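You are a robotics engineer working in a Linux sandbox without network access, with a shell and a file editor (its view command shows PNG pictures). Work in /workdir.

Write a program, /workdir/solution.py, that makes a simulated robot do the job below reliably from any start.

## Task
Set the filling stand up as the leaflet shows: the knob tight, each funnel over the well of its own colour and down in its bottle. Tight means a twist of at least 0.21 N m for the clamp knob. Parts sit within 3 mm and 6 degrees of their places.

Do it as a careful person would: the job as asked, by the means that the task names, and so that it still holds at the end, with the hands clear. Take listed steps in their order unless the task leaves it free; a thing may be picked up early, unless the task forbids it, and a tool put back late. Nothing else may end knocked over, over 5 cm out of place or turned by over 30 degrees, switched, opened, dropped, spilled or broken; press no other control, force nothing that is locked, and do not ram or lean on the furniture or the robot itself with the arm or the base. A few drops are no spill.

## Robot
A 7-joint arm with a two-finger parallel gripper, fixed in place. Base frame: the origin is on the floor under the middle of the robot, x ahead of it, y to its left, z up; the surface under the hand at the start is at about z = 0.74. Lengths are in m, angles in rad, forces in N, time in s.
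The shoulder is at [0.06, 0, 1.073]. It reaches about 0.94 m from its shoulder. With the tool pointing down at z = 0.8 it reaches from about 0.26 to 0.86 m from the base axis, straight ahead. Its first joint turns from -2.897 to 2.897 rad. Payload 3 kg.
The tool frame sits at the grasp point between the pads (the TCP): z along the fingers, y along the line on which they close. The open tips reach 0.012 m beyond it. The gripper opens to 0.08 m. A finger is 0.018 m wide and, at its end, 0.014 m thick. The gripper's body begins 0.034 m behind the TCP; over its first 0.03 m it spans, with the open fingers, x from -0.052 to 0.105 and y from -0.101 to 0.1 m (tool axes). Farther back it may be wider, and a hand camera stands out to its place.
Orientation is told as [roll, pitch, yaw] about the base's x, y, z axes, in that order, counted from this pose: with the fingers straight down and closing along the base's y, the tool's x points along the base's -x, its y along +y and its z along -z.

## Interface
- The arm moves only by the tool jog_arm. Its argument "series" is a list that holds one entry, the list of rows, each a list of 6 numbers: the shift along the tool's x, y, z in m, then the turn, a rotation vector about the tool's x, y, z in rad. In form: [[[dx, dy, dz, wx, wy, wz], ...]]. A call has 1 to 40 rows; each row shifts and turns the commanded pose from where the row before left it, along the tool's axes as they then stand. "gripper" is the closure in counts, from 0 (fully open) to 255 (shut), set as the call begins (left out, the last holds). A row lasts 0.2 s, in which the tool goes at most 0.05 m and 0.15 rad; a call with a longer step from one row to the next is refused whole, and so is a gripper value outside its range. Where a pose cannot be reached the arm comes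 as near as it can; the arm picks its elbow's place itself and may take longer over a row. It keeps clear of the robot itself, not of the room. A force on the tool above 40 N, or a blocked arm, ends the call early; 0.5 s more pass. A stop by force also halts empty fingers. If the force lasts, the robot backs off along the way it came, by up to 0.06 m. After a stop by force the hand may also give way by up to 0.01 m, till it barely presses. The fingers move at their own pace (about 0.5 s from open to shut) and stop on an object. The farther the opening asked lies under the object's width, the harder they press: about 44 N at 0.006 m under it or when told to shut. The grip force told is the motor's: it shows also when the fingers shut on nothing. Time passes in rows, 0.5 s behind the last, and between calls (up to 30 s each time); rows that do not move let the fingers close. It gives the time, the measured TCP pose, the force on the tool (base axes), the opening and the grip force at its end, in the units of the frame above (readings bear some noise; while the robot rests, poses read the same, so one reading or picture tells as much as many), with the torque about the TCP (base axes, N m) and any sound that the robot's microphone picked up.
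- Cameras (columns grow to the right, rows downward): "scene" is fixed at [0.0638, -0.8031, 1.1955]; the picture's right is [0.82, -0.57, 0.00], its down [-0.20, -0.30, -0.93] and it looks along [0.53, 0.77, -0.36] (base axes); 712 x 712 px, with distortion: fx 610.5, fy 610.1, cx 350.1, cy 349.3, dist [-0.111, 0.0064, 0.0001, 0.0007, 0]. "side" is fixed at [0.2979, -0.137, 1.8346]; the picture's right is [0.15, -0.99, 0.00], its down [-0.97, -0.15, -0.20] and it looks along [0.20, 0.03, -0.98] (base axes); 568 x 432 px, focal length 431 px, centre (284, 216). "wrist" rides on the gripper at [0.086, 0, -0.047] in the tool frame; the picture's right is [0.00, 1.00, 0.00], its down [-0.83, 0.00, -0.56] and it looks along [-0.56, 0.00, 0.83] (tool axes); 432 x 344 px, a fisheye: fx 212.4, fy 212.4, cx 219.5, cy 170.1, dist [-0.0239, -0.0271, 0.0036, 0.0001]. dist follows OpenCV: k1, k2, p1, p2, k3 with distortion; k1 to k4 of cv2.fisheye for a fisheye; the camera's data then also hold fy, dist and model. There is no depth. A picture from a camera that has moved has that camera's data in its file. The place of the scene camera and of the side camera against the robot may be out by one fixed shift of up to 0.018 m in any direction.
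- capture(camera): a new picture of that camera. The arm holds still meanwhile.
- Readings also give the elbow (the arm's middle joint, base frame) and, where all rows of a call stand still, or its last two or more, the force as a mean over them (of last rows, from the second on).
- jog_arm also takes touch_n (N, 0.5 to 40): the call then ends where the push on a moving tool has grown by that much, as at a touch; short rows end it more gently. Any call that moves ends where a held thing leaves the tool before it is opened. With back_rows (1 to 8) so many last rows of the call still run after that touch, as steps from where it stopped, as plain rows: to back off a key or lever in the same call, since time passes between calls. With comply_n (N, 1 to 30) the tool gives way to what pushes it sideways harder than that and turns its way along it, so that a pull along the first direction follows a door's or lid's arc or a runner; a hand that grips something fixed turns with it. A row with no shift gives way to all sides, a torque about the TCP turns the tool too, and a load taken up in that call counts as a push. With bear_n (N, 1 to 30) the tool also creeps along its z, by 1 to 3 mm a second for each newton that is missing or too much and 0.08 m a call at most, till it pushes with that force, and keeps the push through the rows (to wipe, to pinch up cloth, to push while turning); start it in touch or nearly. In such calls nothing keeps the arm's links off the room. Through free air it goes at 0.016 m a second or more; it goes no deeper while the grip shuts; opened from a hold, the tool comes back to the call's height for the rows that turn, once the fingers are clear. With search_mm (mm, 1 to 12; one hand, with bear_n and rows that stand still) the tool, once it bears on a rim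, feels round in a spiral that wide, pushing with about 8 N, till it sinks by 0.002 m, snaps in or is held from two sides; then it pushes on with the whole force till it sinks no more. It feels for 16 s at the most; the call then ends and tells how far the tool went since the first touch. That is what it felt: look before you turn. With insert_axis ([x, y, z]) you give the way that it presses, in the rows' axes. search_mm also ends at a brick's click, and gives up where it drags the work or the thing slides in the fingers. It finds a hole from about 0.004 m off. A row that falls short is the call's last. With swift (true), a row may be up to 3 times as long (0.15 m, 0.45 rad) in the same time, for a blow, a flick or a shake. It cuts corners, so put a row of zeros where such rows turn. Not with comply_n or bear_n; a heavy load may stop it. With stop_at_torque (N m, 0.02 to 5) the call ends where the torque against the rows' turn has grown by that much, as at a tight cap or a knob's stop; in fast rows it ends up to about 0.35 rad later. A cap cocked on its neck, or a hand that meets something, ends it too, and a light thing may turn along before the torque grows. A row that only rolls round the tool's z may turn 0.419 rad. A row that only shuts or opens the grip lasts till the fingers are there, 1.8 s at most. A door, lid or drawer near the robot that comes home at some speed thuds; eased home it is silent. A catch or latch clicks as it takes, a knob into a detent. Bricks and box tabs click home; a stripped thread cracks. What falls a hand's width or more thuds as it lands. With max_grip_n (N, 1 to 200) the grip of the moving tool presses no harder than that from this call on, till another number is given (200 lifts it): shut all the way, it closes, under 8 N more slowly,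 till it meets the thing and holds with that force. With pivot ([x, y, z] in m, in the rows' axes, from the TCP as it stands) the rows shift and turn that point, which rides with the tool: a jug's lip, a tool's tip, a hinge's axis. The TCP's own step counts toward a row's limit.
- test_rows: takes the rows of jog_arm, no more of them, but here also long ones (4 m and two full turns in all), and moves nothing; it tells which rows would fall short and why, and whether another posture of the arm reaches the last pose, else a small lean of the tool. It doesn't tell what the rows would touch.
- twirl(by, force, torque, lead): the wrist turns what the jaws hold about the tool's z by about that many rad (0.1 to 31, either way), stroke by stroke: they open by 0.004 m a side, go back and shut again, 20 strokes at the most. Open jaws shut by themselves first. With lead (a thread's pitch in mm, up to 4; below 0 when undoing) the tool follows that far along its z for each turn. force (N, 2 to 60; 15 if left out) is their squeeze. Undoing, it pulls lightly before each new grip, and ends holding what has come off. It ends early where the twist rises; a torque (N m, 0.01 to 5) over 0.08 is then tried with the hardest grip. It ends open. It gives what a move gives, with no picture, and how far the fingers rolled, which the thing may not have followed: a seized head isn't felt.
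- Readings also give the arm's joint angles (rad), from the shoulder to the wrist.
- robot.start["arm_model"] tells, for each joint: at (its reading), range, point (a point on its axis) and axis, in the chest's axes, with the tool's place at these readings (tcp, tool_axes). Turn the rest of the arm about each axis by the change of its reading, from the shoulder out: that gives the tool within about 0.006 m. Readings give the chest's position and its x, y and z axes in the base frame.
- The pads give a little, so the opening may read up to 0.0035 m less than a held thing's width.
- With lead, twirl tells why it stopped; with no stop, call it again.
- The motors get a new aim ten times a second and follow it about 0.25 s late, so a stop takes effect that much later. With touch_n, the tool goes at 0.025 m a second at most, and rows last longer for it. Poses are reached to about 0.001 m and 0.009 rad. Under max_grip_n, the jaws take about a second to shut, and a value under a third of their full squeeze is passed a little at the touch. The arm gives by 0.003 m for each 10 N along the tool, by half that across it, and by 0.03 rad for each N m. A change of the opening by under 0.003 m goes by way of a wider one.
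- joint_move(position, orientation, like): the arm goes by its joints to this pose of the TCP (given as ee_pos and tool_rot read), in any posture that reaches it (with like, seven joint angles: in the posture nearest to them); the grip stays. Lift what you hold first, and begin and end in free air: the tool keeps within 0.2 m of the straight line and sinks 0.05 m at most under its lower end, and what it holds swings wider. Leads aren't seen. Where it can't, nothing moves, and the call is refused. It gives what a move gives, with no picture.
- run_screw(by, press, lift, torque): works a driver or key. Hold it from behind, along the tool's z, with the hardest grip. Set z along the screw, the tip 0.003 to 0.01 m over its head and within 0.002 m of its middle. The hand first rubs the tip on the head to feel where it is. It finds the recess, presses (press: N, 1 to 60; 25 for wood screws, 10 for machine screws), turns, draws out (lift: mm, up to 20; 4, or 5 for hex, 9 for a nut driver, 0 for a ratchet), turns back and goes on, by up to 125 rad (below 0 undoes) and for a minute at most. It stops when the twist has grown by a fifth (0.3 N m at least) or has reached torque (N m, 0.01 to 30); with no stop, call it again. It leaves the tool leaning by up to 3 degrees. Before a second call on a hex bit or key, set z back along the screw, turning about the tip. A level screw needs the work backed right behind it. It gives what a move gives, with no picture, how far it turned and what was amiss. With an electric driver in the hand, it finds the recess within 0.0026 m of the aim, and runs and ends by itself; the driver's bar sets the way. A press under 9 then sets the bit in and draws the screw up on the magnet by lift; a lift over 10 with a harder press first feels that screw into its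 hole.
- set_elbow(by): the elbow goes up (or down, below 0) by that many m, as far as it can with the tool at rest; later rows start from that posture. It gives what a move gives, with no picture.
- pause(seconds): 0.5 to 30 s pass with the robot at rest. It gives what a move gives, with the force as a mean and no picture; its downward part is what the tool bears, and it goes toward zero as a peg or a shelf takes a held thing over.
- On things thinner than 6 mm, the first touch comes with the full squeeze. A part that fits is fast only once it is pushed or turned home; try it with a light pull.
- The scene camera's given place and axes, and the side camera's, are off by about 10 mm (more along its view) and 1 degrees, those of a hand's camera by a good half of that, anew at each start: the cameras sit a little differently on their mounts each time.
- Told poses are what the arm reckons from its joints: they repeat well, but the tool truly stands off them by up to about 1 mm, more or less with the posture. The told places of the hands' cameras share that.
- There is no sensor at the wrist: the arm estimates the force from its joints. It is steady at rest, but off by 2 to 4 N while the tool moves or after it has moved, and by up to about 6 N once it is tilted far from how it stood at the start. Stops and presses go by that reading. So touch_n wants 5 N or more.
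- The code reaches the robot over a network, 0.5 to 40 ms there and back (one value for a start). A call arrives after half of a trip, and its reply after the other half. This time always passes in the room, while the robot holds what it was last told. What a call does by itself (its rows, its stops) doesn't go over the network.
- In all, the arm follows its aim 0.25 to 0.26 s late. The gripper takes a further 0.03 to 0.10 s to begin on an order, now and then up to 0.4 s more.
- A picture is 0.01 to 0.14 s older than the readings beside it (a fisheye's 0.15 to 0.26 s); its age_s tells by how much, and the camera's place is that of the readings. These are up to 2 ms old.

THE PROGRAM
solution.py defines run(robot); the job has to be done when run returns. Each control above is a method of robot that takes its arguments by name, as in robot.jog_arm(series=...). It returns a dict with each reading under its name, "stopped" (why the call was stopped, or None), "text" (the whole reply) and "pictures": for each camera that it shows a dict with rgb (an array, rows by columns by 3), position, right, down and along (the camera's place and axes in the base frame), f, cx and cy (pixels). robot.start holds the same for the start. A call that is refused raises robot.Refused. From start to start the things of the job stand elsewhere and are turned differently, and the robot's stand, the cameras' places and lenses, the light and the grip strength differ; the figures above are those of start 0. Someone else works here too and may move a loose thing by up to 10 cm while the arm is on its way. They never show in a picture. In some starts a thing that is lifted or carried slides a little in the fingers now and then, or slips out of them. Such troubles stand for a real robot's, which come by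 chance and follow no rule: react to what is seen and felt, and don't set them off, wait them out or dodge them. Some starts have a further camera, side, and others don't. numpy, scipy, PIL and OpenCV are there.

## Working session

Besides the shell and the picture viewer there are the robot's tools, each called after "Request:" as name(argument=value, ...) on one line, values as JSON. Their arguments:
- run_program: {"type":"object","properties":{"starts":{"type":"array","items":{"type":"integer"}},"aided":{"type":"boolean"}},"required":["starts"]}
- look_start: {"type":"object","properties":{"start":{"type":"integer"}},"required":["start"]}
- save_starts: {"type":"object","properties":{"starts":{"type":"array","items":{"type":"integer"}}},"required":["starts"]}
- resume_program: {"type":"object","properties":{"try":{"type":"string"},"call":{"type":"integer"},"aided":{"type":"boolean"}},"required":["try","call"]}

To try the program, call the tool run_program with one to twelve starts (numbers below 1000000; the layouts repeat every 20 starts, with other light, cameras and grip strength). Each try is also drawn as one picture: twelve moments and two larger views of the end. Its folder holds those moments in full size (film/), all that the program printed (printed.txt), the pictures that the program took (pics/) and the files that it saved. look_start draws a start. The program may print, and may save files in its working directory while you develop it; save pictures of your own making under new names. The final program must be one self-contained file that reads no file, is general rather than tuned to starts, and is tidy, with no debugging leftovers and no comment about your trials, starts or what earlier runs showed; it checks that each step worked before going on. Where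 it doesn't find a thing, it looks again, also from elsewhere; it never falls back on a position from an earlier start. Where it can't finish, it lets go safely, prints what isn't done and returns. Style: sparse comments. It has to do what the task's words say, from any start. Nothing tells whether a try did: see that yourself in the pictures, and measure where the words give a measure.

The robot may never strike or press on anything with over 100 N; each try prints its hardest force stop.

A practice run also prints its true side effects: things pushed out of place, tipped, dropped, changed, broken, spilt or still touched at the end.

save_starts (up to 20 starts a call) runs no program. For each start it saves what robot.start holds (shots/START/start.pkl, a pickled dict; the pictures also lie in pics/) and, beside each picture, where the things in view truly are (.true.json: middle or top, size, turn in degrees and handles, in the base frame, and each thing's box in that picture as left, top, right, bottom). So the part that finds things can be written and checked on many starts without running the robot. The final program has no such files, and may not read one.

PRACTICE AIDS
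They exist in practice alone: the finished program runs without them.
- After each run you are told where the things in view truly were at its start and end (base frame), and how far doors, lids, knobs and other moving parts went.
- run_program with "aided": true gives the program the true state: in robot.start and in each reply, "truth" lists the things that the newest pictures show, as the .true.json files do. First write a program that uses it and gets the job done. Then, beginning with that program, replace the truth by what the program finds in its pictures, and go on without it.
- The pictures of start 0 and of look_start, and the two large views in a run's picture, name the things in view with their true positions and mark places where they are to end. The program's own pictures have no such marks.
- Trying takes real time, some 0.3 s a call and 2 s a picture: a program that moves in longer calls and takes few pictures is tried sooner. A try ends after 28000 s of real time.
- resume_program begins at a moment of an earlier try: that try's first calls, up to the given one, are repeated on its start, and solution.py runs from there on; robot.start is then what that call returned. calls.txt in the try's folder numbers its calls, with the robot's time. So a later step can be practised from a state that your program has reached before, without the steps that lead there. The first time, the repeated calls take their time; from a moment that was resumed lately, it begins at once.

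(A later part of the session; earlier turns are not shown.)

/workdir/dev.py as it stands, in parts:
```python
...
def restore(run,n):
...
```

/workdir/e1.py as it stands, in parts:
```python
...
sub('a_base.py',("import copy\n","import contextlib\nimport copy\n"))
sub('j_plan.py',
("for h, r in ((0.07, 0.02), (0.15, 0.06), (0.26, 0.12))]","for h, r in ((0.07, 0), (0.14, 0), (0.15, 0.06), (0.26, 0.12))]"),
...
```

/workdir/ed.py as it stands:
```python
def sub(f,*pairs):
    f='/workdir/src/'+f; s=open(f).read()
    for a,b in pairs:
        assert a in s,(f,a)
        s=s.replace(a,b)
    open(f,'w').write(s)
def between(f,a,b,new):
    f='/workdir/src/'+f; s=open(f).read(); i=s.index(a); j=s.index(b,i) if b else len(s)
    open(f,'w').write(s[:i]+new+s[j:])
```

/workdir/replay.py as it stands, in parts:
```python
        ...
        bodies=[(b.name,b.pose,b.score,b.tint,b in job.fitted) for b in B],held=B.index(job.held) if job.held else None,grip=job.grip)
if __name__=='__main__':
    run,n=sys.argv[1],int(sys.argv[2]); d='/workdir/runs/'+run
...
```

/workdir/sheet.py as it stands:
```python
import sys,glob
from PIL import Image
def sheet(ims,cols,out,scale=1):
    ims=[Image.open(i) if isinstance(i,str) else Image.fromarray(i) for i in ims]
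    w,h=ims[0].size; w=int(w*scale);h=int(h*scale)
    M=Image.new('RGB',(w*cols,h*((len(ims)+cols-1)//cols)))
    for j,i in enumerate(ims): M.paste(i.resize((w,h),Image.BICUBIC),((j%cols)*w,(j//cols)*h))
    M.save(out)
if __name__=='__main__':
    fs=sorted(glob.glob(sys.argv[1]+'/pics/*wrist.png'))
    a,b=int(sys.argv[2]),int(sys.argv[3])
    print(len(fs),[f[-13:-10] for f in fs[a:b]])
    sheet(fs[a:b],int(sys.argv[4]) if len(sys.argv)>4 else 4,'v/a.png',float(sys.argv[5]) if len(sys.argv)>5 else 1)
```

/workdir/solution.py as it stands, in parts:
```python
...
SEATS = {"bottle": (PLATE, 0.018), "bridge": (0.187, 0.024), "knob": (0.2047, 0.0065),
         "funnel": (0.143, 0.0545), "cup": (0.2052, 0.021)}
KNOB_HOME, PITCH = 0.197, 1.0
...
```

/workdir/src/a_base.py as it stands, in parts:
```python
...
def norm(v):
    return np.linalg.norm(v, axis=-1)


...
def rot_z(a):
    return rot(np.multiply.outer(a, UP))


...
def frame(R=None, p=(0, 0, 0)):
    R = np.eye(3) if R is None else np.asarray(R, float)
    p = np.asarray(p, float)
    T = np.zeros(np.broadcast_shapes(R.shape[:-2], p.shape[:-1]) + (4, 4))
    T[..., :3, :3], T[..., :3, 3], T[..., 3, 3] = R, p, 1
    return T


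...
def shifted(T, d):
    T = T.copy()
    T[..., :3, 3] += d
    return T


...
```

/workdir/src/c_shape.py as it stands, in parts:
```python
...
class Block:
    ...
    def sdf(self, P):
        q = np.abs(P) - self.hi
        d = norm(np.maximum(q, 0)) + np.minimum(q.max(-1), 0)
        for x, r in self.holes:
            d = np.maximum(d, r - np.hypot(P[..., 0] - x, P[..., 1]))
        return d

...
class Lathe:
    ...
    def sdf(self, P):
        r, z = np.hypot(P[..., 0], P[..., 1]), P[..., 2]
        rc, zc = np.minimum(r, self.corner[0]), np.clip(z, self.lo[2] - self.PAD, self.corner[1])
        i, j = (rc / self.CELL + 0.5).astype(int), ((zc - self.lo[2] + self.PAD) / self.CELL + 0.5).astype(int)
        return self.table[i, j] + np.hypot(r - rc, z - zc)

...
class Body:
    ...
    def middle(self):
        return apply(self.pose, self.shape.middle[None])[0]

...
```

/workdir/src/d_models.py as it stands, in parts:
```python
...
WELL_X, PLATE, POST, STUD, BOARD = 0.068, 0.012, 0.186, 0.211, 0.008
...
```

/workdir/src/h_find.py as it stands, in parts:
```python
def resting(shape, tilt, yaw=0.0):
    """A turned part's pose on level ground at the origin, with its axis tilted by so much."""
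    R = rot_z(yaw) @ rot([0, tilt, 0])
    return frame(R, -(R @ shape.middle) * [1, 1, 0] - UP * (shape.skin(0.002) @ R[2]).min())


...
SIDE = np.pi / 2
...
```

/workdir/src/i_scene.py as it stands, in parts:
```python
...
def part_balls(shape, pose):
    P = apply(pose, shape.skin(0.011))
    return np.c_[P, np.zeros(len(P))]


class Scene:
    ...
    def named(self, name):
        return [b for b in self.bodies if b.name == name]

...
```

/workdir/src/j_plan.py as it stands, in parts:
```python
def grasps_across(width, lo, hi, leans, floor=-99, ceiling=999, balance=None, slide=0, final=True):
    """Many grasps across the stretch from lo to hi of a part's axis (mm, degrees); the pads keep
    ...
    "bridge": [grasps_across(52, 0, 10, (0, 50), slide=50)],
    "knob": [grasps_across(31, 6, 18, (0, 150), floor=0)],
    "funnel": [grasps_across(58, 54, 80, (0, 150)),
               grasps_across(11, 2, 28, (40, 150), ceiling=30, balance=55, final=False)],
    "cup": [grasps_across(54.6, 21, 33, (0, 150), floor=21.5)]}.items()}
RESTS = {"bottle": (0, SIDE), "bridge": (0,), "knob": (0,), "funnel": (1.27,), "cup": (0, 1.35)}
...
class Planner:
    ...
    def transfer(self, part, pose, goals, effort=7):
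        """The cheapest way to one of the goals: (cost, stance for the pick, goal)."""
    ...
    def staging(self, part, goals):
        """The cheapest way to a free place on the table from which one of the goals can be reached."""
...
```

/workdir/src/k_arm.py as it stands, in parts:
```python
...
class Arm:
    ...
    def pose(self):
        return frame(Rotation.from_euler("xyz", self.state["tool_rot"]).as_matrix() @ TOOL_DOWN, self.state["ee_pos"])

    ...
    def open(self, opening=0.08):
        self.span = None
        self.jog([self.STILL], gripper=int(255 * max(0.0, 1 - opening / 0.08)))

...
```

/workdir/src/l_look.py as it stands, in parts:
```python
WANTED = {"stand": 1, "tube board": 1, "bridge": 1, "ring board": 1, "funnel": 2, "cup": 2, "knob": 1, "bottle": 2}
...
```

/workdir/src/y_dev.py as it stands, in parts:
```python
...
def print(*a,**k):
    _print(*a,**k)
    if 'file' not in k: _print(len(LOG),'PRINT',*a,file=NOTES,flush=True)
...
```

```bash
cd /workdir && export OMP_NUM_THREADS=1 OPENBLAS_NUM_THREADS=1; cat > t51.py <<'E'
"""random displaced parts: does the planner get them home?"""
from dev import *
L=[l.split() for l in open('/tmp/list.txt')]
def setup(run,n,name,rng,mode):
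    job=restore(run,n); S=job.scene; names=list(SEATS)
    for nm in names[:names.index(name)]:
        xs=(-WELL_X,WELL_X) if WANTED[nm]==2 else (0,)
        for b,x in zip(S.named(nm),xs):
            b.pose=job.stand.pose@frame(None,(x,0,KNOB_HOME if nm=='knob' else SEATS[nm][0])); job.fitted.append(b)
    parts=S.named(name); part=parts[rng.integers(len(parts))]
    xs=[-WELL_X,WELL_X] if WANTED[name]==2 else [0]
    if len(parts)==2:
        x=xs.pop(rng.integers(2))
        if rng.random()<0.5:
            o=[p for p in parts if p is not part][0]; o.pose=job.stand.pose@frame(None,(x,0,SEATS[name][0])); job.fitted.append(o)
        elif name!='funnel': xs.append(x)
    tilt=rng.choice(dict(bottle=[0,0,SIDE],bridge=[0],knob=[0,0,0,SIDE,np.pi],funnel=[0,1.27,1.27,np.pi],cup=[0,0,0,np.pi])[name])
    for _ in range(200):
        p=part.middle[:2]+rng.uniform(0.02,0.1)*rot_z(rng.uniform(0,6.28))[:2,0]
        for z in (0.7405,0.7485):
            T=shifted(resting(part.shape,tilt,rng.uniform(0,6.28)),np.r_[p,z])
            B=part_balls(part.shape,T)
            if min(b.sdf(B[:,:3]).min() for b in S.bodies if b is not part)>(-0.003 if z>0.745 else 0.004) and (z<0.745 or any(b.sdf(np.r_[p,0.744][None])[0]<0 for b in S.bodies if 'board' in b.name)):
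                if z>0.745 and min(b.sdf(B[B[:,2]>0.756,:3]).min() for b in S.bodies if b is not part)<0.004: continue
                part.pose=T; return job,part,[frame(None,(x,0,SEATS[name][0])) for x in xs],tilt
    return None
def chain(job,part,seats):
    P=job.planner; goals=[job.goal(part,s) for s in seats]; out=''
    for k in range(4):
        cost,stance,goal=P.transfer(part,part.pose,goals)
        if cost>3: cost,stance,goal=min((cost-1,stance,goal),P.staging(part,goals),key=lambda p:p[0])
        if stance is None: return out+' FAIL'
        out+=' %.1f'%cost
        if goal in goals: return out
        part.pose=goal.pose
        t=np.arccos(goal.pose[2,2].clip(-1,1))
        if t>1.4 and part.name in('funnel','cup','knob'):
            part.pose=shifted(resting(part.shape,dict(funnel=1.27,cup=1.27,knob=SIDE)[part.name],np.arctan2(goal.pose[1,2],goal.pose[0,2])),np.r_[part.middle[:2],0.7405])
    return out+' LOOP'
if __name__=='__main__':
  for seed in range(int(sys.argv[1]),int(sys.argv[2])):
    rng=np.random.default_rng(seed); run,n=L[seed%20]; name=rng.choice(['bottle','bottle','bridge','knob','funnel','funnel','cup','cup'])
    r=setup(run,n,str(name),rng,0)
    if r is None: continue
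    job,part,seats,tilt=r; t=time.time(); far=norm(part.middle[:2]-job.arm.kin.shoulder[:2])
    near=[(b.name,round(b.sdf(part_balls(part.shape,part.pose)[:,:3]).min()*1000)) for b in job.scene.near(part,0.03)]
    print(seed,run,name,'t%.0f r%.2f'%(np.degrees(tilt),far),near,chain(job,part,seats),'%.0fs'%(time.time()-t),flush=True)
E
(timeout 560 python3 t51.py 0 150 > /tmp/p1.txt 2>&1 &  timeout 560 python3 t51.py 150 300 > /tmp/p2.txt 2>&1; wait); cat /tmp/p1.txt /tmp/p2.txt | wc -l; grep -h "FAIL\|LOOP\|Error" /tmp/p1.txt /tmp/p2.txt | cut -c1-150
```

```text
299
7 022_start48 cup t180 r0.52 [('stand', 40)]  FAIL 0s
8 023_start38 funnel t180 r0.94 []  FAIL 0s
9 023_start39 knob t180 r0.44 []  FAIL 0s
13 023_start43 cup t180 r0.76 []  FAIL 0s
15 023_start46 cup t180 r0.68 [('tube board', 34)]  FAIL 0s
41 022_start33 funnel t180 r0.94 []  FAIL 0s
46 022_start44 funnel t0 r0.95 []  FAIL 0s
50 023_start40 cup t180 r0.64 [('tube board', 1)]  FAIL 0s
51 023_start41 knob t180 r0.72 [('tube board', 2)]  FAIL 0s
55 023_start46 cup t180 r0.66 []  FAIL 0s
59 023_start52 cup t180 r0.67 [('tube board', 10)]  FAIL 0s
89 023_start39 cup t180 r0.72 [('tube board', 3)]  FAIL 0s
106 022_start44 funnel t0 r0.94 [('tube board', 68)]  FAIL 0s
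118 023_start51 knob t180 r0.69 []  FAIL 0s
119 023_start52 knob t180 r0.48 [('stand', 4), ('tube board', 5)]  FAIL 0s
124 022_start36 cup t180 r0.67 [('tube board', 27)]  FAIL 0s
125 022_start37 knob t180 r0.51 [('stand', 15)]  FAIL 0s
132 023_start42 cup t180 r0.52 []  FAIL 0s
133 023_start43 funnel t73 r0.89 [('leaflet', 11)]  FAIL 0s
137 023_start49 knob t180 r0.50 []  FAIL 0s
138 023_start51 funnel t180 r0.92 [('tube board', 41)]  FAIL 0s
143 022_start35 cup t180 r0.50 [('tube board', 43)]  FAIL 0s
158 023_start51 knob t180 r0.65 [('stand', 15)]  FAIL 0s
162 022_start34 funnel t0 r0.93 [('leaflet', 32)]  FAIL 0s
163 022_start35 knob t180 r0.61 [('tube board', 2), ('cup', 23)]  FAIL 0s
169 023_start39 cup t180 r0.50 []  FAIL 0s
170 023_start40 cup t180 r0.71 [('tube board', 1)]  FAIL 0s
171 023_start41 cup t180 r0.48 [('tube board', 42)]  FAIL 0s
179 023_start52 cup t180 r0.71 []  FAIL 0s
181 022_start33 funnel t73 r0.93 []  FAIL 0s
183 022_start35 cup t180 r0.67 [('tube board', 2)]  FAIL 0s
194 023_start45 cup t180 r0.71 [('tube board', 43)]  FAIL 0s
197 023_start49 cup t180 r0.80 [('tube board', 45)]  FAIL 0s
198 023_start51 knob t90 r0.74 [('leaflet', 13)]  FAIL 0s
201 022_start33 bridge t0 r0.49 [('ring board', 5)]  FAIL 0s
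206 022_start44 funnel t73 r0.93 []  FAIL 0s
212 023_start42 bottle t0 r0.95 [('leaflet', 34), ('ring board', 43)]  FAIL 0s
234 023_start45 knob t180 r0.61 [('tube board', 4)]  FAIL 0s
242 022_start34 funnel t180 r0.94 []  FAIL 0s
243 022_start35 cup t180 r0.42 []  FAIL 0s
250 023_start40 knob t0 r0.90 []  FAIL 0s
256 023_start47 knob t90 r0.79 [('tube board', 3)]  FAIL 0s
257 023_start49 cup t180 r0.87 []  FAIL 0s
271 023_start41 cup t180 r0.62 [('tube board', 2)]  FAIL 0s
274 023_start45 funnel t0 r0.92 [('leaflet', 43)]  FAIL 0s
278 023_start51 funnel t0 r0.92 [('tube board', 47)]  FAIL 0s
280 022_start30 knob t180 r0.40 []  FAIL 0s
```

```bash
cd /workdir && export OMP_NUM_THREADS=1 OPENBLAS_NUM_THREADS=1; python3 - <<'E'
from ed import *
sub('j_plan.py',
('''    "knob": [grasps_across(31, 6, 18, (0, 150), floor=0)],''','''    "knob": [grasps_across(31, 6, 18, (0, 110), floor=0), grasps_across(31, 6, 18, (110, 150), final=False)],'''),
('''    "cup": [grasps_across(54.6, 21, 33, (0, 150), floor=21.5)]}.items()}''','''    "cup": [grasps_across(54.6, 21, 33, (0, 150), floor=21.5),
            grasps_across(49.6, 6, 19, (110, 150), ceiling=18.5, final=False)]}.items()}'''))
s=open('t51.py').read().replace("for seed in range(int(sys.argv[1]),int(sys.argv[2])):","for seed in (map(int,sys.argv[2:]) if sys.argv[1]=='l' else range(int(sys.argv[1]),int(sys.argv[2]))):")
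open('t51.py','w').write(s)
E
S=$(grep -h "FAIL\|LOOP" /tmp/p1.txt /tmp/p2.txt | grep "cup\|knob" | cut -d' ' -f1 | tr '\n' ' '); timeout 550 python3 t51.py l $S | cut -c1-120;  grep -h "funnel t180\|t90" /tmp/p1.txt /tmp/p2.txt | awk '{print $3,$4,$5,$(NF-3),$(NF-2),$(NF-1),$NF}' | sort | tr '\n' ';' | cut -c1-3000
```

```text
7 022_start48 cup t180 r0.52 [('stand', 40)]  2.9 1.1 14s
9 023_start39 knob t180 r0.44 []  2.8 1.2 4s
13 023_start43 cup t180 r0.76 []  3.1 1.1 15s
15 023_start46 cup t180 r0.68 [('tube board', 34)]  2.8 1.1 9s
50 023_start40 cup t180 r0.64 [('tube board', 1)]  3.0 1.1 19s
51 023_start41 knob t180 r0.72 [('tube board', 2)]  2.5 1.2 4s
55 023_start46 cup t180 r0.66 []  2.8 1.1 9s
59 023_start52 cup t180 r0.67 [('tube board', 10)]  2.9 1.1 9s
89 023_start39 cup t180 r0.72 [('tube board', 3)]  2.8 1.1 11s
118 023_start51 knob t180 r0.69 []  FAIL 0s
119 023_start52 knob t180 r0.48 [('stand', 4), ('tube board', 5)]  2.9 1.2 5s
124 022_start36 cup t180 r0.67 [('tube board', 27)]  2.8 1.1 13s
125 022_start37 knob t180 r0.51 [('stand', 15)]  FAIL 0s
132 023_start42 cup t180 r0.52 []  2.9 1.1 10s
137 023_start49 knob t180 r0.50 []  2.8 1.2 4s
143 022_start35 cup t180 r0.50 [('tube board', 43)]  2.9 1.1 12s
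158 023_start51 knob t180 r0.65 [('stand', 15)]  3.7 1.2 5s
163 022_start35 knob t180 r0.61 [('tube board', 2), ('cup', 23)]  2.9 1.2 5s
169 023_start39 cup t180 r0.50 []  2.9 1.1 8s
170 023_start40 cup t180 r0.71 [('tube board', 1)]  2.8 1.1 13s
171 023_start41 cup t180 r0.48 [('tube board', 42)]  2.9 1.1 14s
179 023_start52 cup t180 r0.71 []  2.8 1.1 13s
183 022_start35 cup t180 r0.67 [('tube board', 2)]  2.8 1.1 13s
194 023_start45 cup t180 r0.71 [('tube board', 43)]  2.9 1.1 8s
197 023_start49 cup t180 r0.80 [('tube board', 45)]  2.9 1.1 12s
198 023_start51 knob t90 r0.74 [('leaflet', 13)]  FAIL 0s
234 023_start45 knob t180 r0.61 [('tube board', 4)]  2.5 1.2 5s
243 022_start35 cup t180 r0.42 []  2.8 1.1 13s
250 023_start40 knob t0 r0.90 []  FAIL 0s
256 023_start47 knob t90 r0.79 [('tube board', 3)]  FAIL 0s
257 023_start49 cup t180 r0.87 []  3.5 1.1 15s
271 023_start41 cup t180 r0.62 [('tube board', 2)]  2.9 1.1 14s
280 022_start30 knob t180 r0.40 []  2.9 1.2 4s
bottle t90 r0.38 board', 64)] 1.5 2s;bottle t90 r0.47 board', 26)] 1.1 1s;bottle t90 r0.49 [('stand', 34)] 1.0 2s;bottle t90 r0.57 board', 63)] 1.5 1s;bottle t90 r0.59 board', 10)] 1.5 0s;bottle t90 r0.70 board', 7)] 1.5 1s;bottle t90 r0.73 ('bottle', 23)] 1.8 1s;bottle t90 r0.74 board', 8)] 1.5 2s;bottle t90 r0.78 board', 3)] 1.4 0s;bottle t90 r0.78 board', 9)] 2.1 0s;bottle t90 r0.79 11)] 1.3 1.0 6s;bottle t90 r0.79 board', 14)] 1.3 1s;bottle t90 r0.80 board', 20)] 2.2 1s;bottle t90 r0.82 41)] 1.3 1.0 11s;bottle t90 r0.84 board', 49)] 1.0 1s;bottle t90 r0.87 70)] 2.2 1.0 6s;funnel t180 r0.49 [] 2.2 0.7 6s;funnel t180 r0.50 [] 2.2 0.7 7s;funnel t180 r0.53 [] 2.2 0.7 7s;funnel t180 r0.55 27)] 2.3 0.7 5s;funnel t180 r0.55 31)] 2.1 0.7 6s;funnel t180 r0.55 [] 2.2 0.7 9s;funnel t180 r0.57 21)] 2.2 0.7 10s;funnel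 t180 r0.58 6)] 2.3 0.7 6s;funnel t180 r0.58 9)] 2.3 0.7 6s;funnel t180 r0.62 13)] 2.2 0.7 8s;funnel t180 r0.63 2)] 2.2 0.7 8s;funnel t180 r0.64 4)] 2.6 0.7 12s;funnel t180 r0.65 2)] 2.1 0.7 6s;funnel t180 r0.65 3)] 2.7 0.7 7s;funnel t180 r0.67 2)] 2.4 0.7 4s;funnel t180 r0.69 2)] 2.1 0.7 9s;funnel t180 r0.70 17)] 2.1 0.7 6s;funnel t180 r0.70 22)] 2.7 0.7 6s;funnel t180 r0.75 2)] 2.3 0.7 5s;funnel t180 r0.77 45)] 2.2 0.7 5s;funnel t180 r0.82 2)] 2.7 0.7 5s;funnel t180 r0.92 board', 41)] FAIL 0s;funnel t180 r0.94 r0.94 [] FAIL 0s;funnel t180 r0.94 r0.94 [] FAIL 0s;funnel t180 r0.94 r0.94 [] FAIL 0s;knob t90 r0.41 r0.41 [] 2.4 0s;knob t90 r0.53 r0.53 [] 1.2 0s;knob t90 r0.62 r0.62 [] 2.8 0s;knob t90 r0.71 board', 33)] 1.2 0s;knob t90 r0.72 r0.72 [] 1.2 0s;knob t90 r0.74 [('leaflet', 13)] FAIL 0s;knob t90 r0.79 board', 3)] FAIL 0s;
```

```bash
cd /workdir; ls; cat mk.sh; wc -l src/*; ls runs 2>/dev/null | tail
```

```text
bak
calls.py
dev.py
e1.py
e2.py
e3.py
ed.py
fake.py
mk.sh
nt.sh
pics
replay.py
run1.py
run2.py
run3.py
run4.py
runs
sheet.py
shots
solution.py
src
start0
t1.py
t10.py
t11.py
t12.py
t13.py
t14.py
t15.py
t16.py
t17.py
t18.py
t19.py
t2.py
t20.py
t21.py
t22.py
t23.py
t24.py
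t25.py
t26.py
t27.py
t28.py
t29.py
t3.py
t30.py
t31.py
t32.py
t33.py
t34.py
t35.py
t36.py
t37.py
t38.py
t39.py
t4.py
t40.py
t41.py
t42.py
t43.py
t44.py
t45.py
t46.py
t47.py
t48.py
t49.py
t5.py
t50.py
t51.py
t6.py
t7.py
t8.py
t9.py
v
#!/bin/sh
cd /workdir; cat src/[a-w]_*.py src/y_dev.py > solution.py; python3 -c "import ast;ast.parse(open('solution.py').read())"; wc -l solution.py
   139 src/a_base.py
    59 src/b_view.py
   183 src/c_shape.py
    43 src/d_models.py
   223 src/e_fit.py
    64 src/f_calib.py
    55 src/g_scan.py
   251 src/h_find.py
    61 src/i_scene.py
   315 src/j_plan.py
    94 src/k_arm.py
   250 src/l_look.py
   268 src/m_job.py
    38 src/x_collect.py
    54 src/y_dev.py
  2097 total
023_start40
023_start41
023_start42
023_start43
023_start45
023_start46
023_start47
023_start49
023_start51
023_start52
```

```bash
cd /workdir; cat src/a_base.py src/b_view.py src/c_shape.py src/d_models.py
```

```text
import contextlib
import copy

import cv2
import numpy as np
from scipy import ndimage
from scipy.spatial.transform import Rotation

UP = np.array([0.0, 0.0, 1.0])
TOOL_DOWN = np.diag([-1.0, 1.0, -1.0])
TABLE_LEVEL = 0.74


def norm(v):
    return np.linalg.norm(v, axis=-1)


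def unit(v):
    v = np.asarray(v, float)
    return v / np.maximum(norm(v), 1e-12)[..., None]


def rot(vec):
    return Rotation.from_rotvec(vec).as_matrix()


def rotvec(R):
    return Rotation.from_matrix(R).as_rotvec()


def rot_z(a):
    return rot(np.multiply.outer(a, UP))


def wrap(a, period=2 * np.pi):
    return (a + period / 2) % period - period / 2


def frame(R=None, p=(0, 0, 0)):
    R = np.eye(3) if R is None else np.asarray(R, float)
    p = np.asarray(p, float)
    T = np.zeros(np.broadcast_shapes(R.shape[:-2], p.shape[:-1]) + (4, 4))
    T[..., :3, :3], T[..., :3, 3], T[..., 3, 3] = R, p, 1
    return T


def inv(T):
    Rt = np.swapaxes(T[..., :3, :3], -1, -2)
    return frame(Rt, -(Rt @ T[..., :3, 3:])[..., 0])


def apply(T, P):
    return P @ np.swapaxes(T[..., :3, :3], -1, -2) + T[..., None, :3, 3]


def shifted(T, d):
    T = T.copy()
    T[..., :3, 3] += d
    return T


def turn_between(a, b):
    axis = np.cross(a, b)
    if norm(axis) < 1e-9:
        return np.eye(3)
    return rot(unit(axis) * np.arctan2(norm(axis), np.dot(a, b)))


def axis_frame(axis, p):
    return frame(turn_between(UP, unit(axis)), p)


def blend(A, B, s):
    s = np.asarray(s, float)
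    w = rotvec(A[:3, :3].T @ B[:3, :3])
    return frame(A[:3, :3] @ rot(np.multiply.outer(s, w)), A[:3, 3] + np.multiply.outer(s, B[:3, 3] - A[:3, 3]))


def gap(A, B):
    return norm(A[:3, 3] - B[:3, 3]), norm(rotvec(A[:3, :3].T @ B[:3, :3]))


class Kinematics:
    def __init__(self, start):
        m = start["arm_model"]
        chest = frame(np.array(start["chest axes"]).T, start["chest position"])
        self.q0 = np.array(m["at"])
        self.lo, self.hi = np.array(m["range"]).T
        self.point = apply(chest, np.array(m["point"]))
        self.axis = unit(np.array(m["axis"]) @ chest[:3, :3].T)
        self.tool = chest @ frame(rot(rotvec(np.array(m["tool_axes"]).T)), m["tcp"])
        self.skew = np.array([np.cross(a, np.eye(3)).T for a in self.axis])
        self.shoulder = self.point[0]

    def chain(self, q):
        d = np.asarray(q) - self.q0
        T, out = np.eye(4), []
        for i, K in enumerate(self.skew):
            s, c = np.sin(d[..., i, None, None]), np.cos(d[..., i, None, None])
            R = np.eye(3) + s * K + (1 - c) * (K @ K)
            T = T @ frame(R, self.point[i] - R @ self.point[i])
            out.append(T)
        return out

    def fk(self, q):
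        return self.chain(q)[-1] @ self.tool

    def jacobian(self, q):
        chain = self.chain(q)
        T = chain[-1] @ self.tool
        cols = []
        for C, p, a in zip(chain, self.point, self.axis):
            w = C[..., :3, :3] @ a
            arm = T[..., :3, 3] - C[..., :3, :3] @ p - C[..., :3, 3]
            cols.append(np.concatenate([np.cross(w, arm), 0.25 * w], -1))
        return T, np.stack(cols, -1)

    def ik(self, T, q, margin=0.05, steps=40):
        q = np.array(np.broadcast_to(q, (len(T), 7)))
        lo, hi = self.lo + margin, self.hi - margin
        live, ok = np.arange(len(T)), np.zeros(len(T), bool)
        for _ in range(steps):
            now, J = self.jacobian(q[live])
            w = rotvec(T[live, :3, :3] @ np.swapaxes(now[:, :3, :3], 1, 2))
            e = np.concatenate([T[live, :3, 3] - now[:, :3, 3], 0.25 * w], 1)
            done = norm(e) < 3e-4
            ok[live[done]] = True
            live, J, e = live[~done], J[~done], e[~done]
            if not len(live):
                break
            damp = (1e-4 + 0.05 * norm(e) ** 2)[:, None, None] * np.eye(6)
            for _ in range(2):
                Jt = np.swapaxes(J, 1, 2)
                dq = (Jt @ np.linalg.solve(J @ Jt + damp, e[..., None]))[..., 0]
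                stuck = ((q[live] <= lo) & (dq < 0)) | ((q[live] >= hi) & (dq > 0))
                J = J * ~stuck[:, None]
            dq /= np.maximum(1, np.abs(dq).max(1) / 0.5)[:, None]
            q[live] = np.clip(q[live] + dq, lo, hi)
        return q, ok


class View:
    """One picture with its camera; `mount` is the correction of the camera's told pose."""

    def __init__(self, pic, mount=None):
        self.rgb = np.asarray(pic["rgb"])
        self.h, self.w = self.rgb.shape[:2]
        axes = np.array([pic["right"], pic["down"], pic["along"]], float).T
        self.told = frame(rot(rotvec(axes)), pic["position"])
        self.f = np.array([pic["f"], pic.get("fy", pic["f"])], float)
        self.c = np.array([pic["cx"], pic["cy"]], float)
        self.fisheye = pic.get("model") == "fisheye"
        self.k = np.zeros(5)
        dist = np.ravel(pic.get("dist", []))
        self.k[:len(dist)] = dist[:5]
        self.remount(np.eye(4) if mount is None else mount)

    def remount(self, mount):
        self.pose = self.told @ mount
        self.eye = self.pose[:3, 3]

    def lens(self, X):
        k, z = self.k, X[..., 2]
        if self.fisheye:
            r = np.maximum(np.hypot(X[..., 0], X[..., 1]), 1e-9)
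            t = np.arctan2(r, z)
            ahead = t < 1.2
            t2 = np.minimum(t, 1.3) ** 2
            xy = X[..., :2] * (t * (1 + t2 * (k[0] + t2 * (k[1] + t2 * (k[2] + t2 * k[3])))) / r)[..., None]
        else:
            x, y = np.moveaxis(X[..., :2] / np.maximum(z, 1e-6)[..., None], -1, 0)
            r2 = np.minimum(x * x + y * y, 1.6)
            ahead = (z > 0) & (r2 < 1.6)
            s = 1 + r2 * (k[0] + r2 * (k[1] + r2 * k[4]))
            xy = np.stack([x * s + 2 * k[2] * x * y + k[3] * (r2 + 2 * x * x),
                           y * s + 2 * k[3] * x * y + k[2] * (r2 + 2 * y * y)], -1)
        return np.where(ahead[..., None], xy * self.f + self.c, -1e4)

    def project(self, P):
        return self.lens((P - self.eye) @ self.pose[:3, :3])

    def rays(self, uv):
        uv = np.asarray(uv, float)
        xy = (uv - self.c) / self.f
        if self.fisheye:
            r = np.maximum(norm(xy), 1e-9)
            grid = np.linspace(0, 1.3, 400)
            t = np.interp(r, grid * (1 + sum(self.k[i] * grid ** (2 * i + 2) for i in range(4))), grid)
            d = np.concatenate([xy * (np.sin(t) / r)[..., None], np.cos(t)[..., None]], -1)
        else:
            d = np.concatenate([xy, np.ones_like(xy[..., :1])], -1)
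            for _ in range(8):
                d[..., :2] += np.clip((uv - self.lens(d)) / self.f, -0.2, 0.2)
        return unit(d) @ self.pose[:3, :3].T

    def on_level(self, uv, z):
        d = self.rays(uv)
        return self.eye + d * ((z - self.eye[2]) / np.minimum(d[..., 2], -1e-3))[..., None]


def segment(a, b, step):
    a, b = np.array(a, float), np.array(b, float)
    n = int(norm(b - a) / step + 0.7) or 1
    s = (np.arange(n)[:, None] + 0.5) / n
    return a + s * (b - a), np.tile(unit(b - a), (n, 1))


def circle(r, z, step, x=0.0):
    n = max(10, int(round(2 * np.pi * r / step)))
    a = 2 * np.pi * (np.arange(n) + 0.5) / n
    c, s = np.cos(a), np.sin(a)
    return np.c_[x + r * c, r * s, np.full(n, z)], np.c_[-s, c, np.zeros(n)]


def join(curves):
    curves = list(curves) + [(np.zeros((0, 3)),) * 2]
    return tuple(np.concatenate(c) for c in zip(*curves))


class Block:
    """A box, with round holes (x, radius) along its z."""

    def __init__(self, size, at, turn=(0, 0, 0), holes=(), step=0.004):
        self.hi = np.array(size) / 2
        self.lo, self.pose, self.holes, self.step = -self.hi, frame(rot(turn), at), holes, step
        curves = []
        for k in range(3):
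            for signs in ((1, 1, 1), (1, 1, -1), (1, -1, 1), (1, -1, -1)):
                a = np.roll(signs, k) * self.hi
                curves.append(segment(a, a - 2 * self.hi * np.eye(3)[k], step))
        curves += [circle(r, z, step / 2, x) for x, r in holes for z in (self.lo[2], self.hi[2])]
        self.creases = join(curves)

    def sdf(self, P):
        q = np.abs(P) - self.hi
        d = norm(np.maximum(q, 0)) + np.minimum(q.max(-1), 0)
        for x, r in self.holes:
            d = np.maximum(d, r - np.hypot(P[..., 0] - x, P[..., 1]))
        return d

    def edges(self, eye):
        return self.creases

    def skin(self, step):
        ticks = [np.linspace(-h, h, int(np.ceil(2 * h / step)) + 1) for h in self.hi]
        P = np.stack(np.meshgrid(*ticks), -1).reshape(-1, 3)
        return P[np.abs(self.sdf(P)) < 1e-6]


class Lathe:
    """A turned solid: outer and inner profiles (r, z, sharp) in mm, each from the foot up."""

    CELL, PAD = 0.0004, 0.02

    def __init__(self, outer, inner=(), at=(0, 0, 0), step=0.003):
        nodes = np.array(list(outer) + list(inner)[::-1], float)
        self.outer, self.pose, self.step = nodes[:len(outer), :2] / 1000, frame(None, at), step
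        self.creases = join(circle(r / 1000, z / 1000, step) for r, z, sharp in nodes if sharp)
        poly = nodes[:, :2] / 1000
        if not inner:
            poly = np.vstack([poly, poly[::-1] * [-1, 1]])
        self.radius = poly[:, 0].max()
        self.lo = np.array([-self.radius, -self.radius, poly[:, 1].min()])
        self.hi = np.array([self.radius, self.radius, poly[:, 1].max()])
        self.corner = np.array([self.radius + self.PAD, self.hi[2] + self.PAD])
        G = np.stack(np.meshgrid(np.arange(0, self.corner[0] + self.CELL, self.CELL),
                                 np.arange(self.lo[2] - self.PAD, self.corner[1] + self.CELL, self.CELL),
                                 indexing="ij"), -1)
        d, inside = np.inf, False
        for a, b in zip(poly, np.roll(poly, -1, 0)):
            e = b - a + 1e-12
            s = np.clip((G - a) @ e / (e @ e), 0, 1)
            d = np.minimum(d, norm(G - a - s[..., None] * e))
            inside ^= ((a[1] > G[..., 1]) != (b[1] > G[..., 1])) & (G[..., 0] < a[0] + (G[..., 1] - a[1]) * e[0] / e[1])
        self.table = np.where(inside, -d, d)

    def sdf(self, P):
        r, z = np.hypot(P[..., 0], P[..., 1]), P[..., 2]
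        rc, zc = np.minimum(r, self.corner[0]), np.clip(z, self.lo[2] - self.PAD, self.corner[1])
        i, j = (rc / self.CELL + 0.5).astype(int), ((zc - self.lo[2] + self.PAD) / self.CELL + 0.5).astype(int)
        return self.table[i, j] + np.hypot(r - rc, z - zc)

    def edges(self, eye):
        return join([self.creases, self.sides(eye)])

    def sides(self, eye):
        curves, far, way = [], np.hypot(*eye[:2]), np.arctan2(eye[1], eye[0])
        for (r0, z0), (r1, z1) in zip(self.outer, self.outer[1:]):
            if z1 - z0 < 0.002:
                continue
            c = (r0 + (r1 - r0) * (eye[2] - z0) / (z1 - z0)) / max(far, 1e-6)
            for sign in (-1, 1) if abs(c) < 1 else ():
                a = way + sign * np.arccos(c)
                u = np.array([np.cos(a), np.sin(a), 0])
                curves.append(segment(r0 * u + z0 * UP, r1 * u + z1 * UP, self.step))
        return join(curves)

    def skin(self, step):
        along = np.r_[0, np.cumsum(norm(np.diff(self.outer, axis=0)))]
        s = np.linspace(0, along[-1], int(np.ceil(along[-1] / step)) + 1)
        return join(circle(r, z, step) for r, z in zip(*(np.interp(s, along, c) for c in self.outer.T)))[0]


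class Glass(Lathe):
    """A clear turned solid. Only its contour shows."""

    def __init__(self, outer):
        super().__init__(outer)
        slopes = np.diff(self.outer, axis=0)
        faces = np.vstack([(0, -1), slopes[:, ::-1] * [1, -1], (0, 1)])
        rings = []
        for (r, z), (a, b), (c, d) in zip(self.outer, faces, faces[1:]):
            P, D = circle(r, z, self.step)
            out = np.cross(D, UP)
            rings += [(P, D, a * out + b * UP, c * out + d * UP)] * int(a * d > b * c)
        self.rings = [np.concatenate(column) for column in zip(*rings)]

    def edges(self, eye):
        P, D, below, above = self.rings
        below, above = (((eye - P) * n).sum(1) > 0 for n in (below, above))
        turning = below != above
        return join([(P[turning], D[turning]), self.sides(eye)])


class Shape:
    def __init__(self, *parts):
        self.parts, self.clear = parts, isinstance(parts[0], Glass)
        self.inverse = [inv(p.pose) for p in parts]
        corners = np.concatenate([apply(p.pose, np.where(np.indices((2, 2, 2)).reshape(3, -1).T, p.lo, p.hi))
                                  for p in parts])
        self.lo, self.hi = corners.min(0), corners.max(0)
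        self.middle, self.reach = (self.lo + self.hi) / 2, norm(self.hi - self.lo) / 2

    def sdf(self, P):
        return np.min([p.sdf(apply(I, P)) for p, I in zip(self.parts, self.inverse)], 0)

    def skin(self, step):
        return np.concatenate([apply(p.pose, p.skin(step)) for p in self.parts])

    def hides(self, eye, P, slack=-0.0005):
        hidden = np.zeros(len(P), bool)
        if self.clear:
            return hidden
        for part, I in zip(self.parts, self.inverse):
            Q = apply(I, P)
            ray = apply(I, eye[None]) - Q + 1e-12
            a, b = (part.lo - slack - Q) / ray, (part.hi + slack - Q) / ray
            t0, t1 = np.maximum(np.minimum(a, b).max(1), 0), np.minimum(np.maximum(a, b).min(1), 1)
            k = np.flatnonzero((t1 > t0) & ~hidden)
            if len(k):
                t = t0[k, None] + (t1 - t0)[k, None] * np.linspace(0.01, 0.99, 28)
                hidden[k] = part.sdf(Q[k, None] + t[..., None] * ray[k, None]).min(1) < slack
        return hidden

    def edges(self, eye):
        curves = []
        for part, I in zip(self.parts, self.inverse):
            P, D = part.edges(apply(I, eye[None])[0])
            curves.append((apply(part.pose, P), D @ part.pose[:3, :3].T))
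        P, D = join(curves)
        keep = ~self.hides(eye, P)
        return P[keep], D[keep]


class Body:
    def __init__(self, name, shape, pose, score=0.0, tint=0.0):
        self.name, self.shape, self.pose, self.score, self.tint = name, shape, pose, score, tint

    @property
    def middle(self):
        return apply(self.pose, self.shape.middle[None])[0]

    def at(self, pose, score=None):
        return Body(self.name, self.shape, pose, self.score if score is None else score, self.tint)

    def sdf(self, P):
        return self.shape.sdf(apply(inv(self.pose), P))

    def hides(self, eye, P, slack=-0.0005):
        I = inv(self.pose)
        return self.shape.hides(apply(I, eye[None])[0], apply(I, P), slack)


def tube(inner, outer, foot, top, x, y=0.0):
    return Lathe([(outer, foot, 1), (outer, top, 1)], [(inner, foot, 1), (inner, top, 1)], (x, y, 0))


def peg(radius, foot, top, x):
    return Lathe([(radius, foot, 0), (radius, top, 1)], at=(x, 0, 0), step=0.002)


def hand_shape(opening):
    parts = [Block((0.042, 0.206, 0.08), (0, 0, -0.074))]
    for s in (-1, 1):
        parts += [Block((0.018, 0.014, 0.021), (0, s * (opening / 2 + 0.007), 0.0015)),
                  Block((0.021, 0.022, 0.03), (0, s * (opening / 2 + 0.016), -0.02))]
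    return Shape(*parts)


WELL_X, PLATE, POST, STUD, BOARD = 0.068, 0.012, 0.186, 0.211, 0.008
STAND = Shape(Block((0.21, 0.124, PLATE), (0, 0, PLATE / 2)),
              Block((0.049, 0.0155, POST - PLATE), (0, 0, (POST + PLATE) / 2), step=0.003),
              tube(26.2, 30.2, 12, 30, -WELL_X), tube(26.2, 30.2, 12, 30, WELL_X),
              peg(3.6, 186, 211, 0), peg(2.6, 186, 197, -0.017), peg(2.6, 186, 197, 0.017))
BRIDGE = Shape(Block((0.196, 0.052, 0.01), (0, 0, 0.005),
                     holes=[(-WELL_X, 0.02), (WELL_X, 0.02), (0, 0.004), (-0.017, 0.003), (0.017, 0.003)]))
BOTTLE = Shape(Glass([(21.7, 0, 1), (24.5, 5, 0), (24.5, 108.5, 0), (18.9, 121.3, 0), (12.9, 128, 0), (12.9, 154, 1)]))
# Between the fingers, the glass shows a slimmer contour.
HELD_BOTTLE = Shape(Glass([(20.5, 0, 1), (23.3, 5, 0), (23.1, 105, 0), (22.2, 113, 0), (18.4, 121.3, 0), (12.5, 128, 0),
                           (12.5, 154, 1)]))
FUNNEL = Shape(Lathe([(4.5, 0, 1), (5.4, 28.5, 0), (18.6, 44.4, 0), (18.6, 54, 0), (28.9, 54, 1), (28.9, 80, 1)],
                     [(3, 0, 0), (4, 31, 0), (16.6, 46, 0), (16.6, 53.8, 1), (25.8, 58.7, 1), (25.8, 80, 1)]))
CUP = Shape(Lathe([(18, 0, 0), (24.8, 6, 0), (24.8, 19, 0), (29.2, 19, 0), (29.2, 20.3, 1), (27.2, 20.3, 0), (27.2, 33.3, 1)],
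                  [(0, 0, 0), (0, 3, 0), (22, 3, 0), (23.8, 33.3, 1)]))
KNOB = Shape(Lathe([(7.3, 0, 1), (7.3, 6, 0), (15.9, 6, 1), (15.9, 18, 1)], [(3.7, 0, 1), (3.7, 18, 1)], step=0.002))
RING_BOARD = Shape(Block((0.22, 0.24, BOARD), (0, 0, BOARD / 2), step=0.008),
                   tube(27.6, 31, 8, 22, -0.0543, 0.049), tube(27.6, 31, 8, 22, 0.0543, 0.049),
                   Block((0.008, 0.06, 0.012), (-0.036, -0.075, 0.014)),
                   Block((0.008, 0.06, 0.012), (0.036, -0.075, 0.014)))
TUBE_BOARD = Shape(Block((0.22, 0.24, BOARD), (0, 0, BOARD / 2), step=0.008),
                   tube(20.2, 24.3, 8, 64, -0.055, 0.0795), tube(20.2, 24.3, 8, 64, 0.055, 0.0795))
LEAN, SHEET = np.radians(30), 0.305
LEAFLET = Shape(Block((0.42, 0.003, SHEET), (0, 0.0015 + SHEET / 2 * np.sin(LEAN), SHEET / 2 * np.cos(LEAN)),
                      (-LEAN, 0, 0), step=0.012))
```

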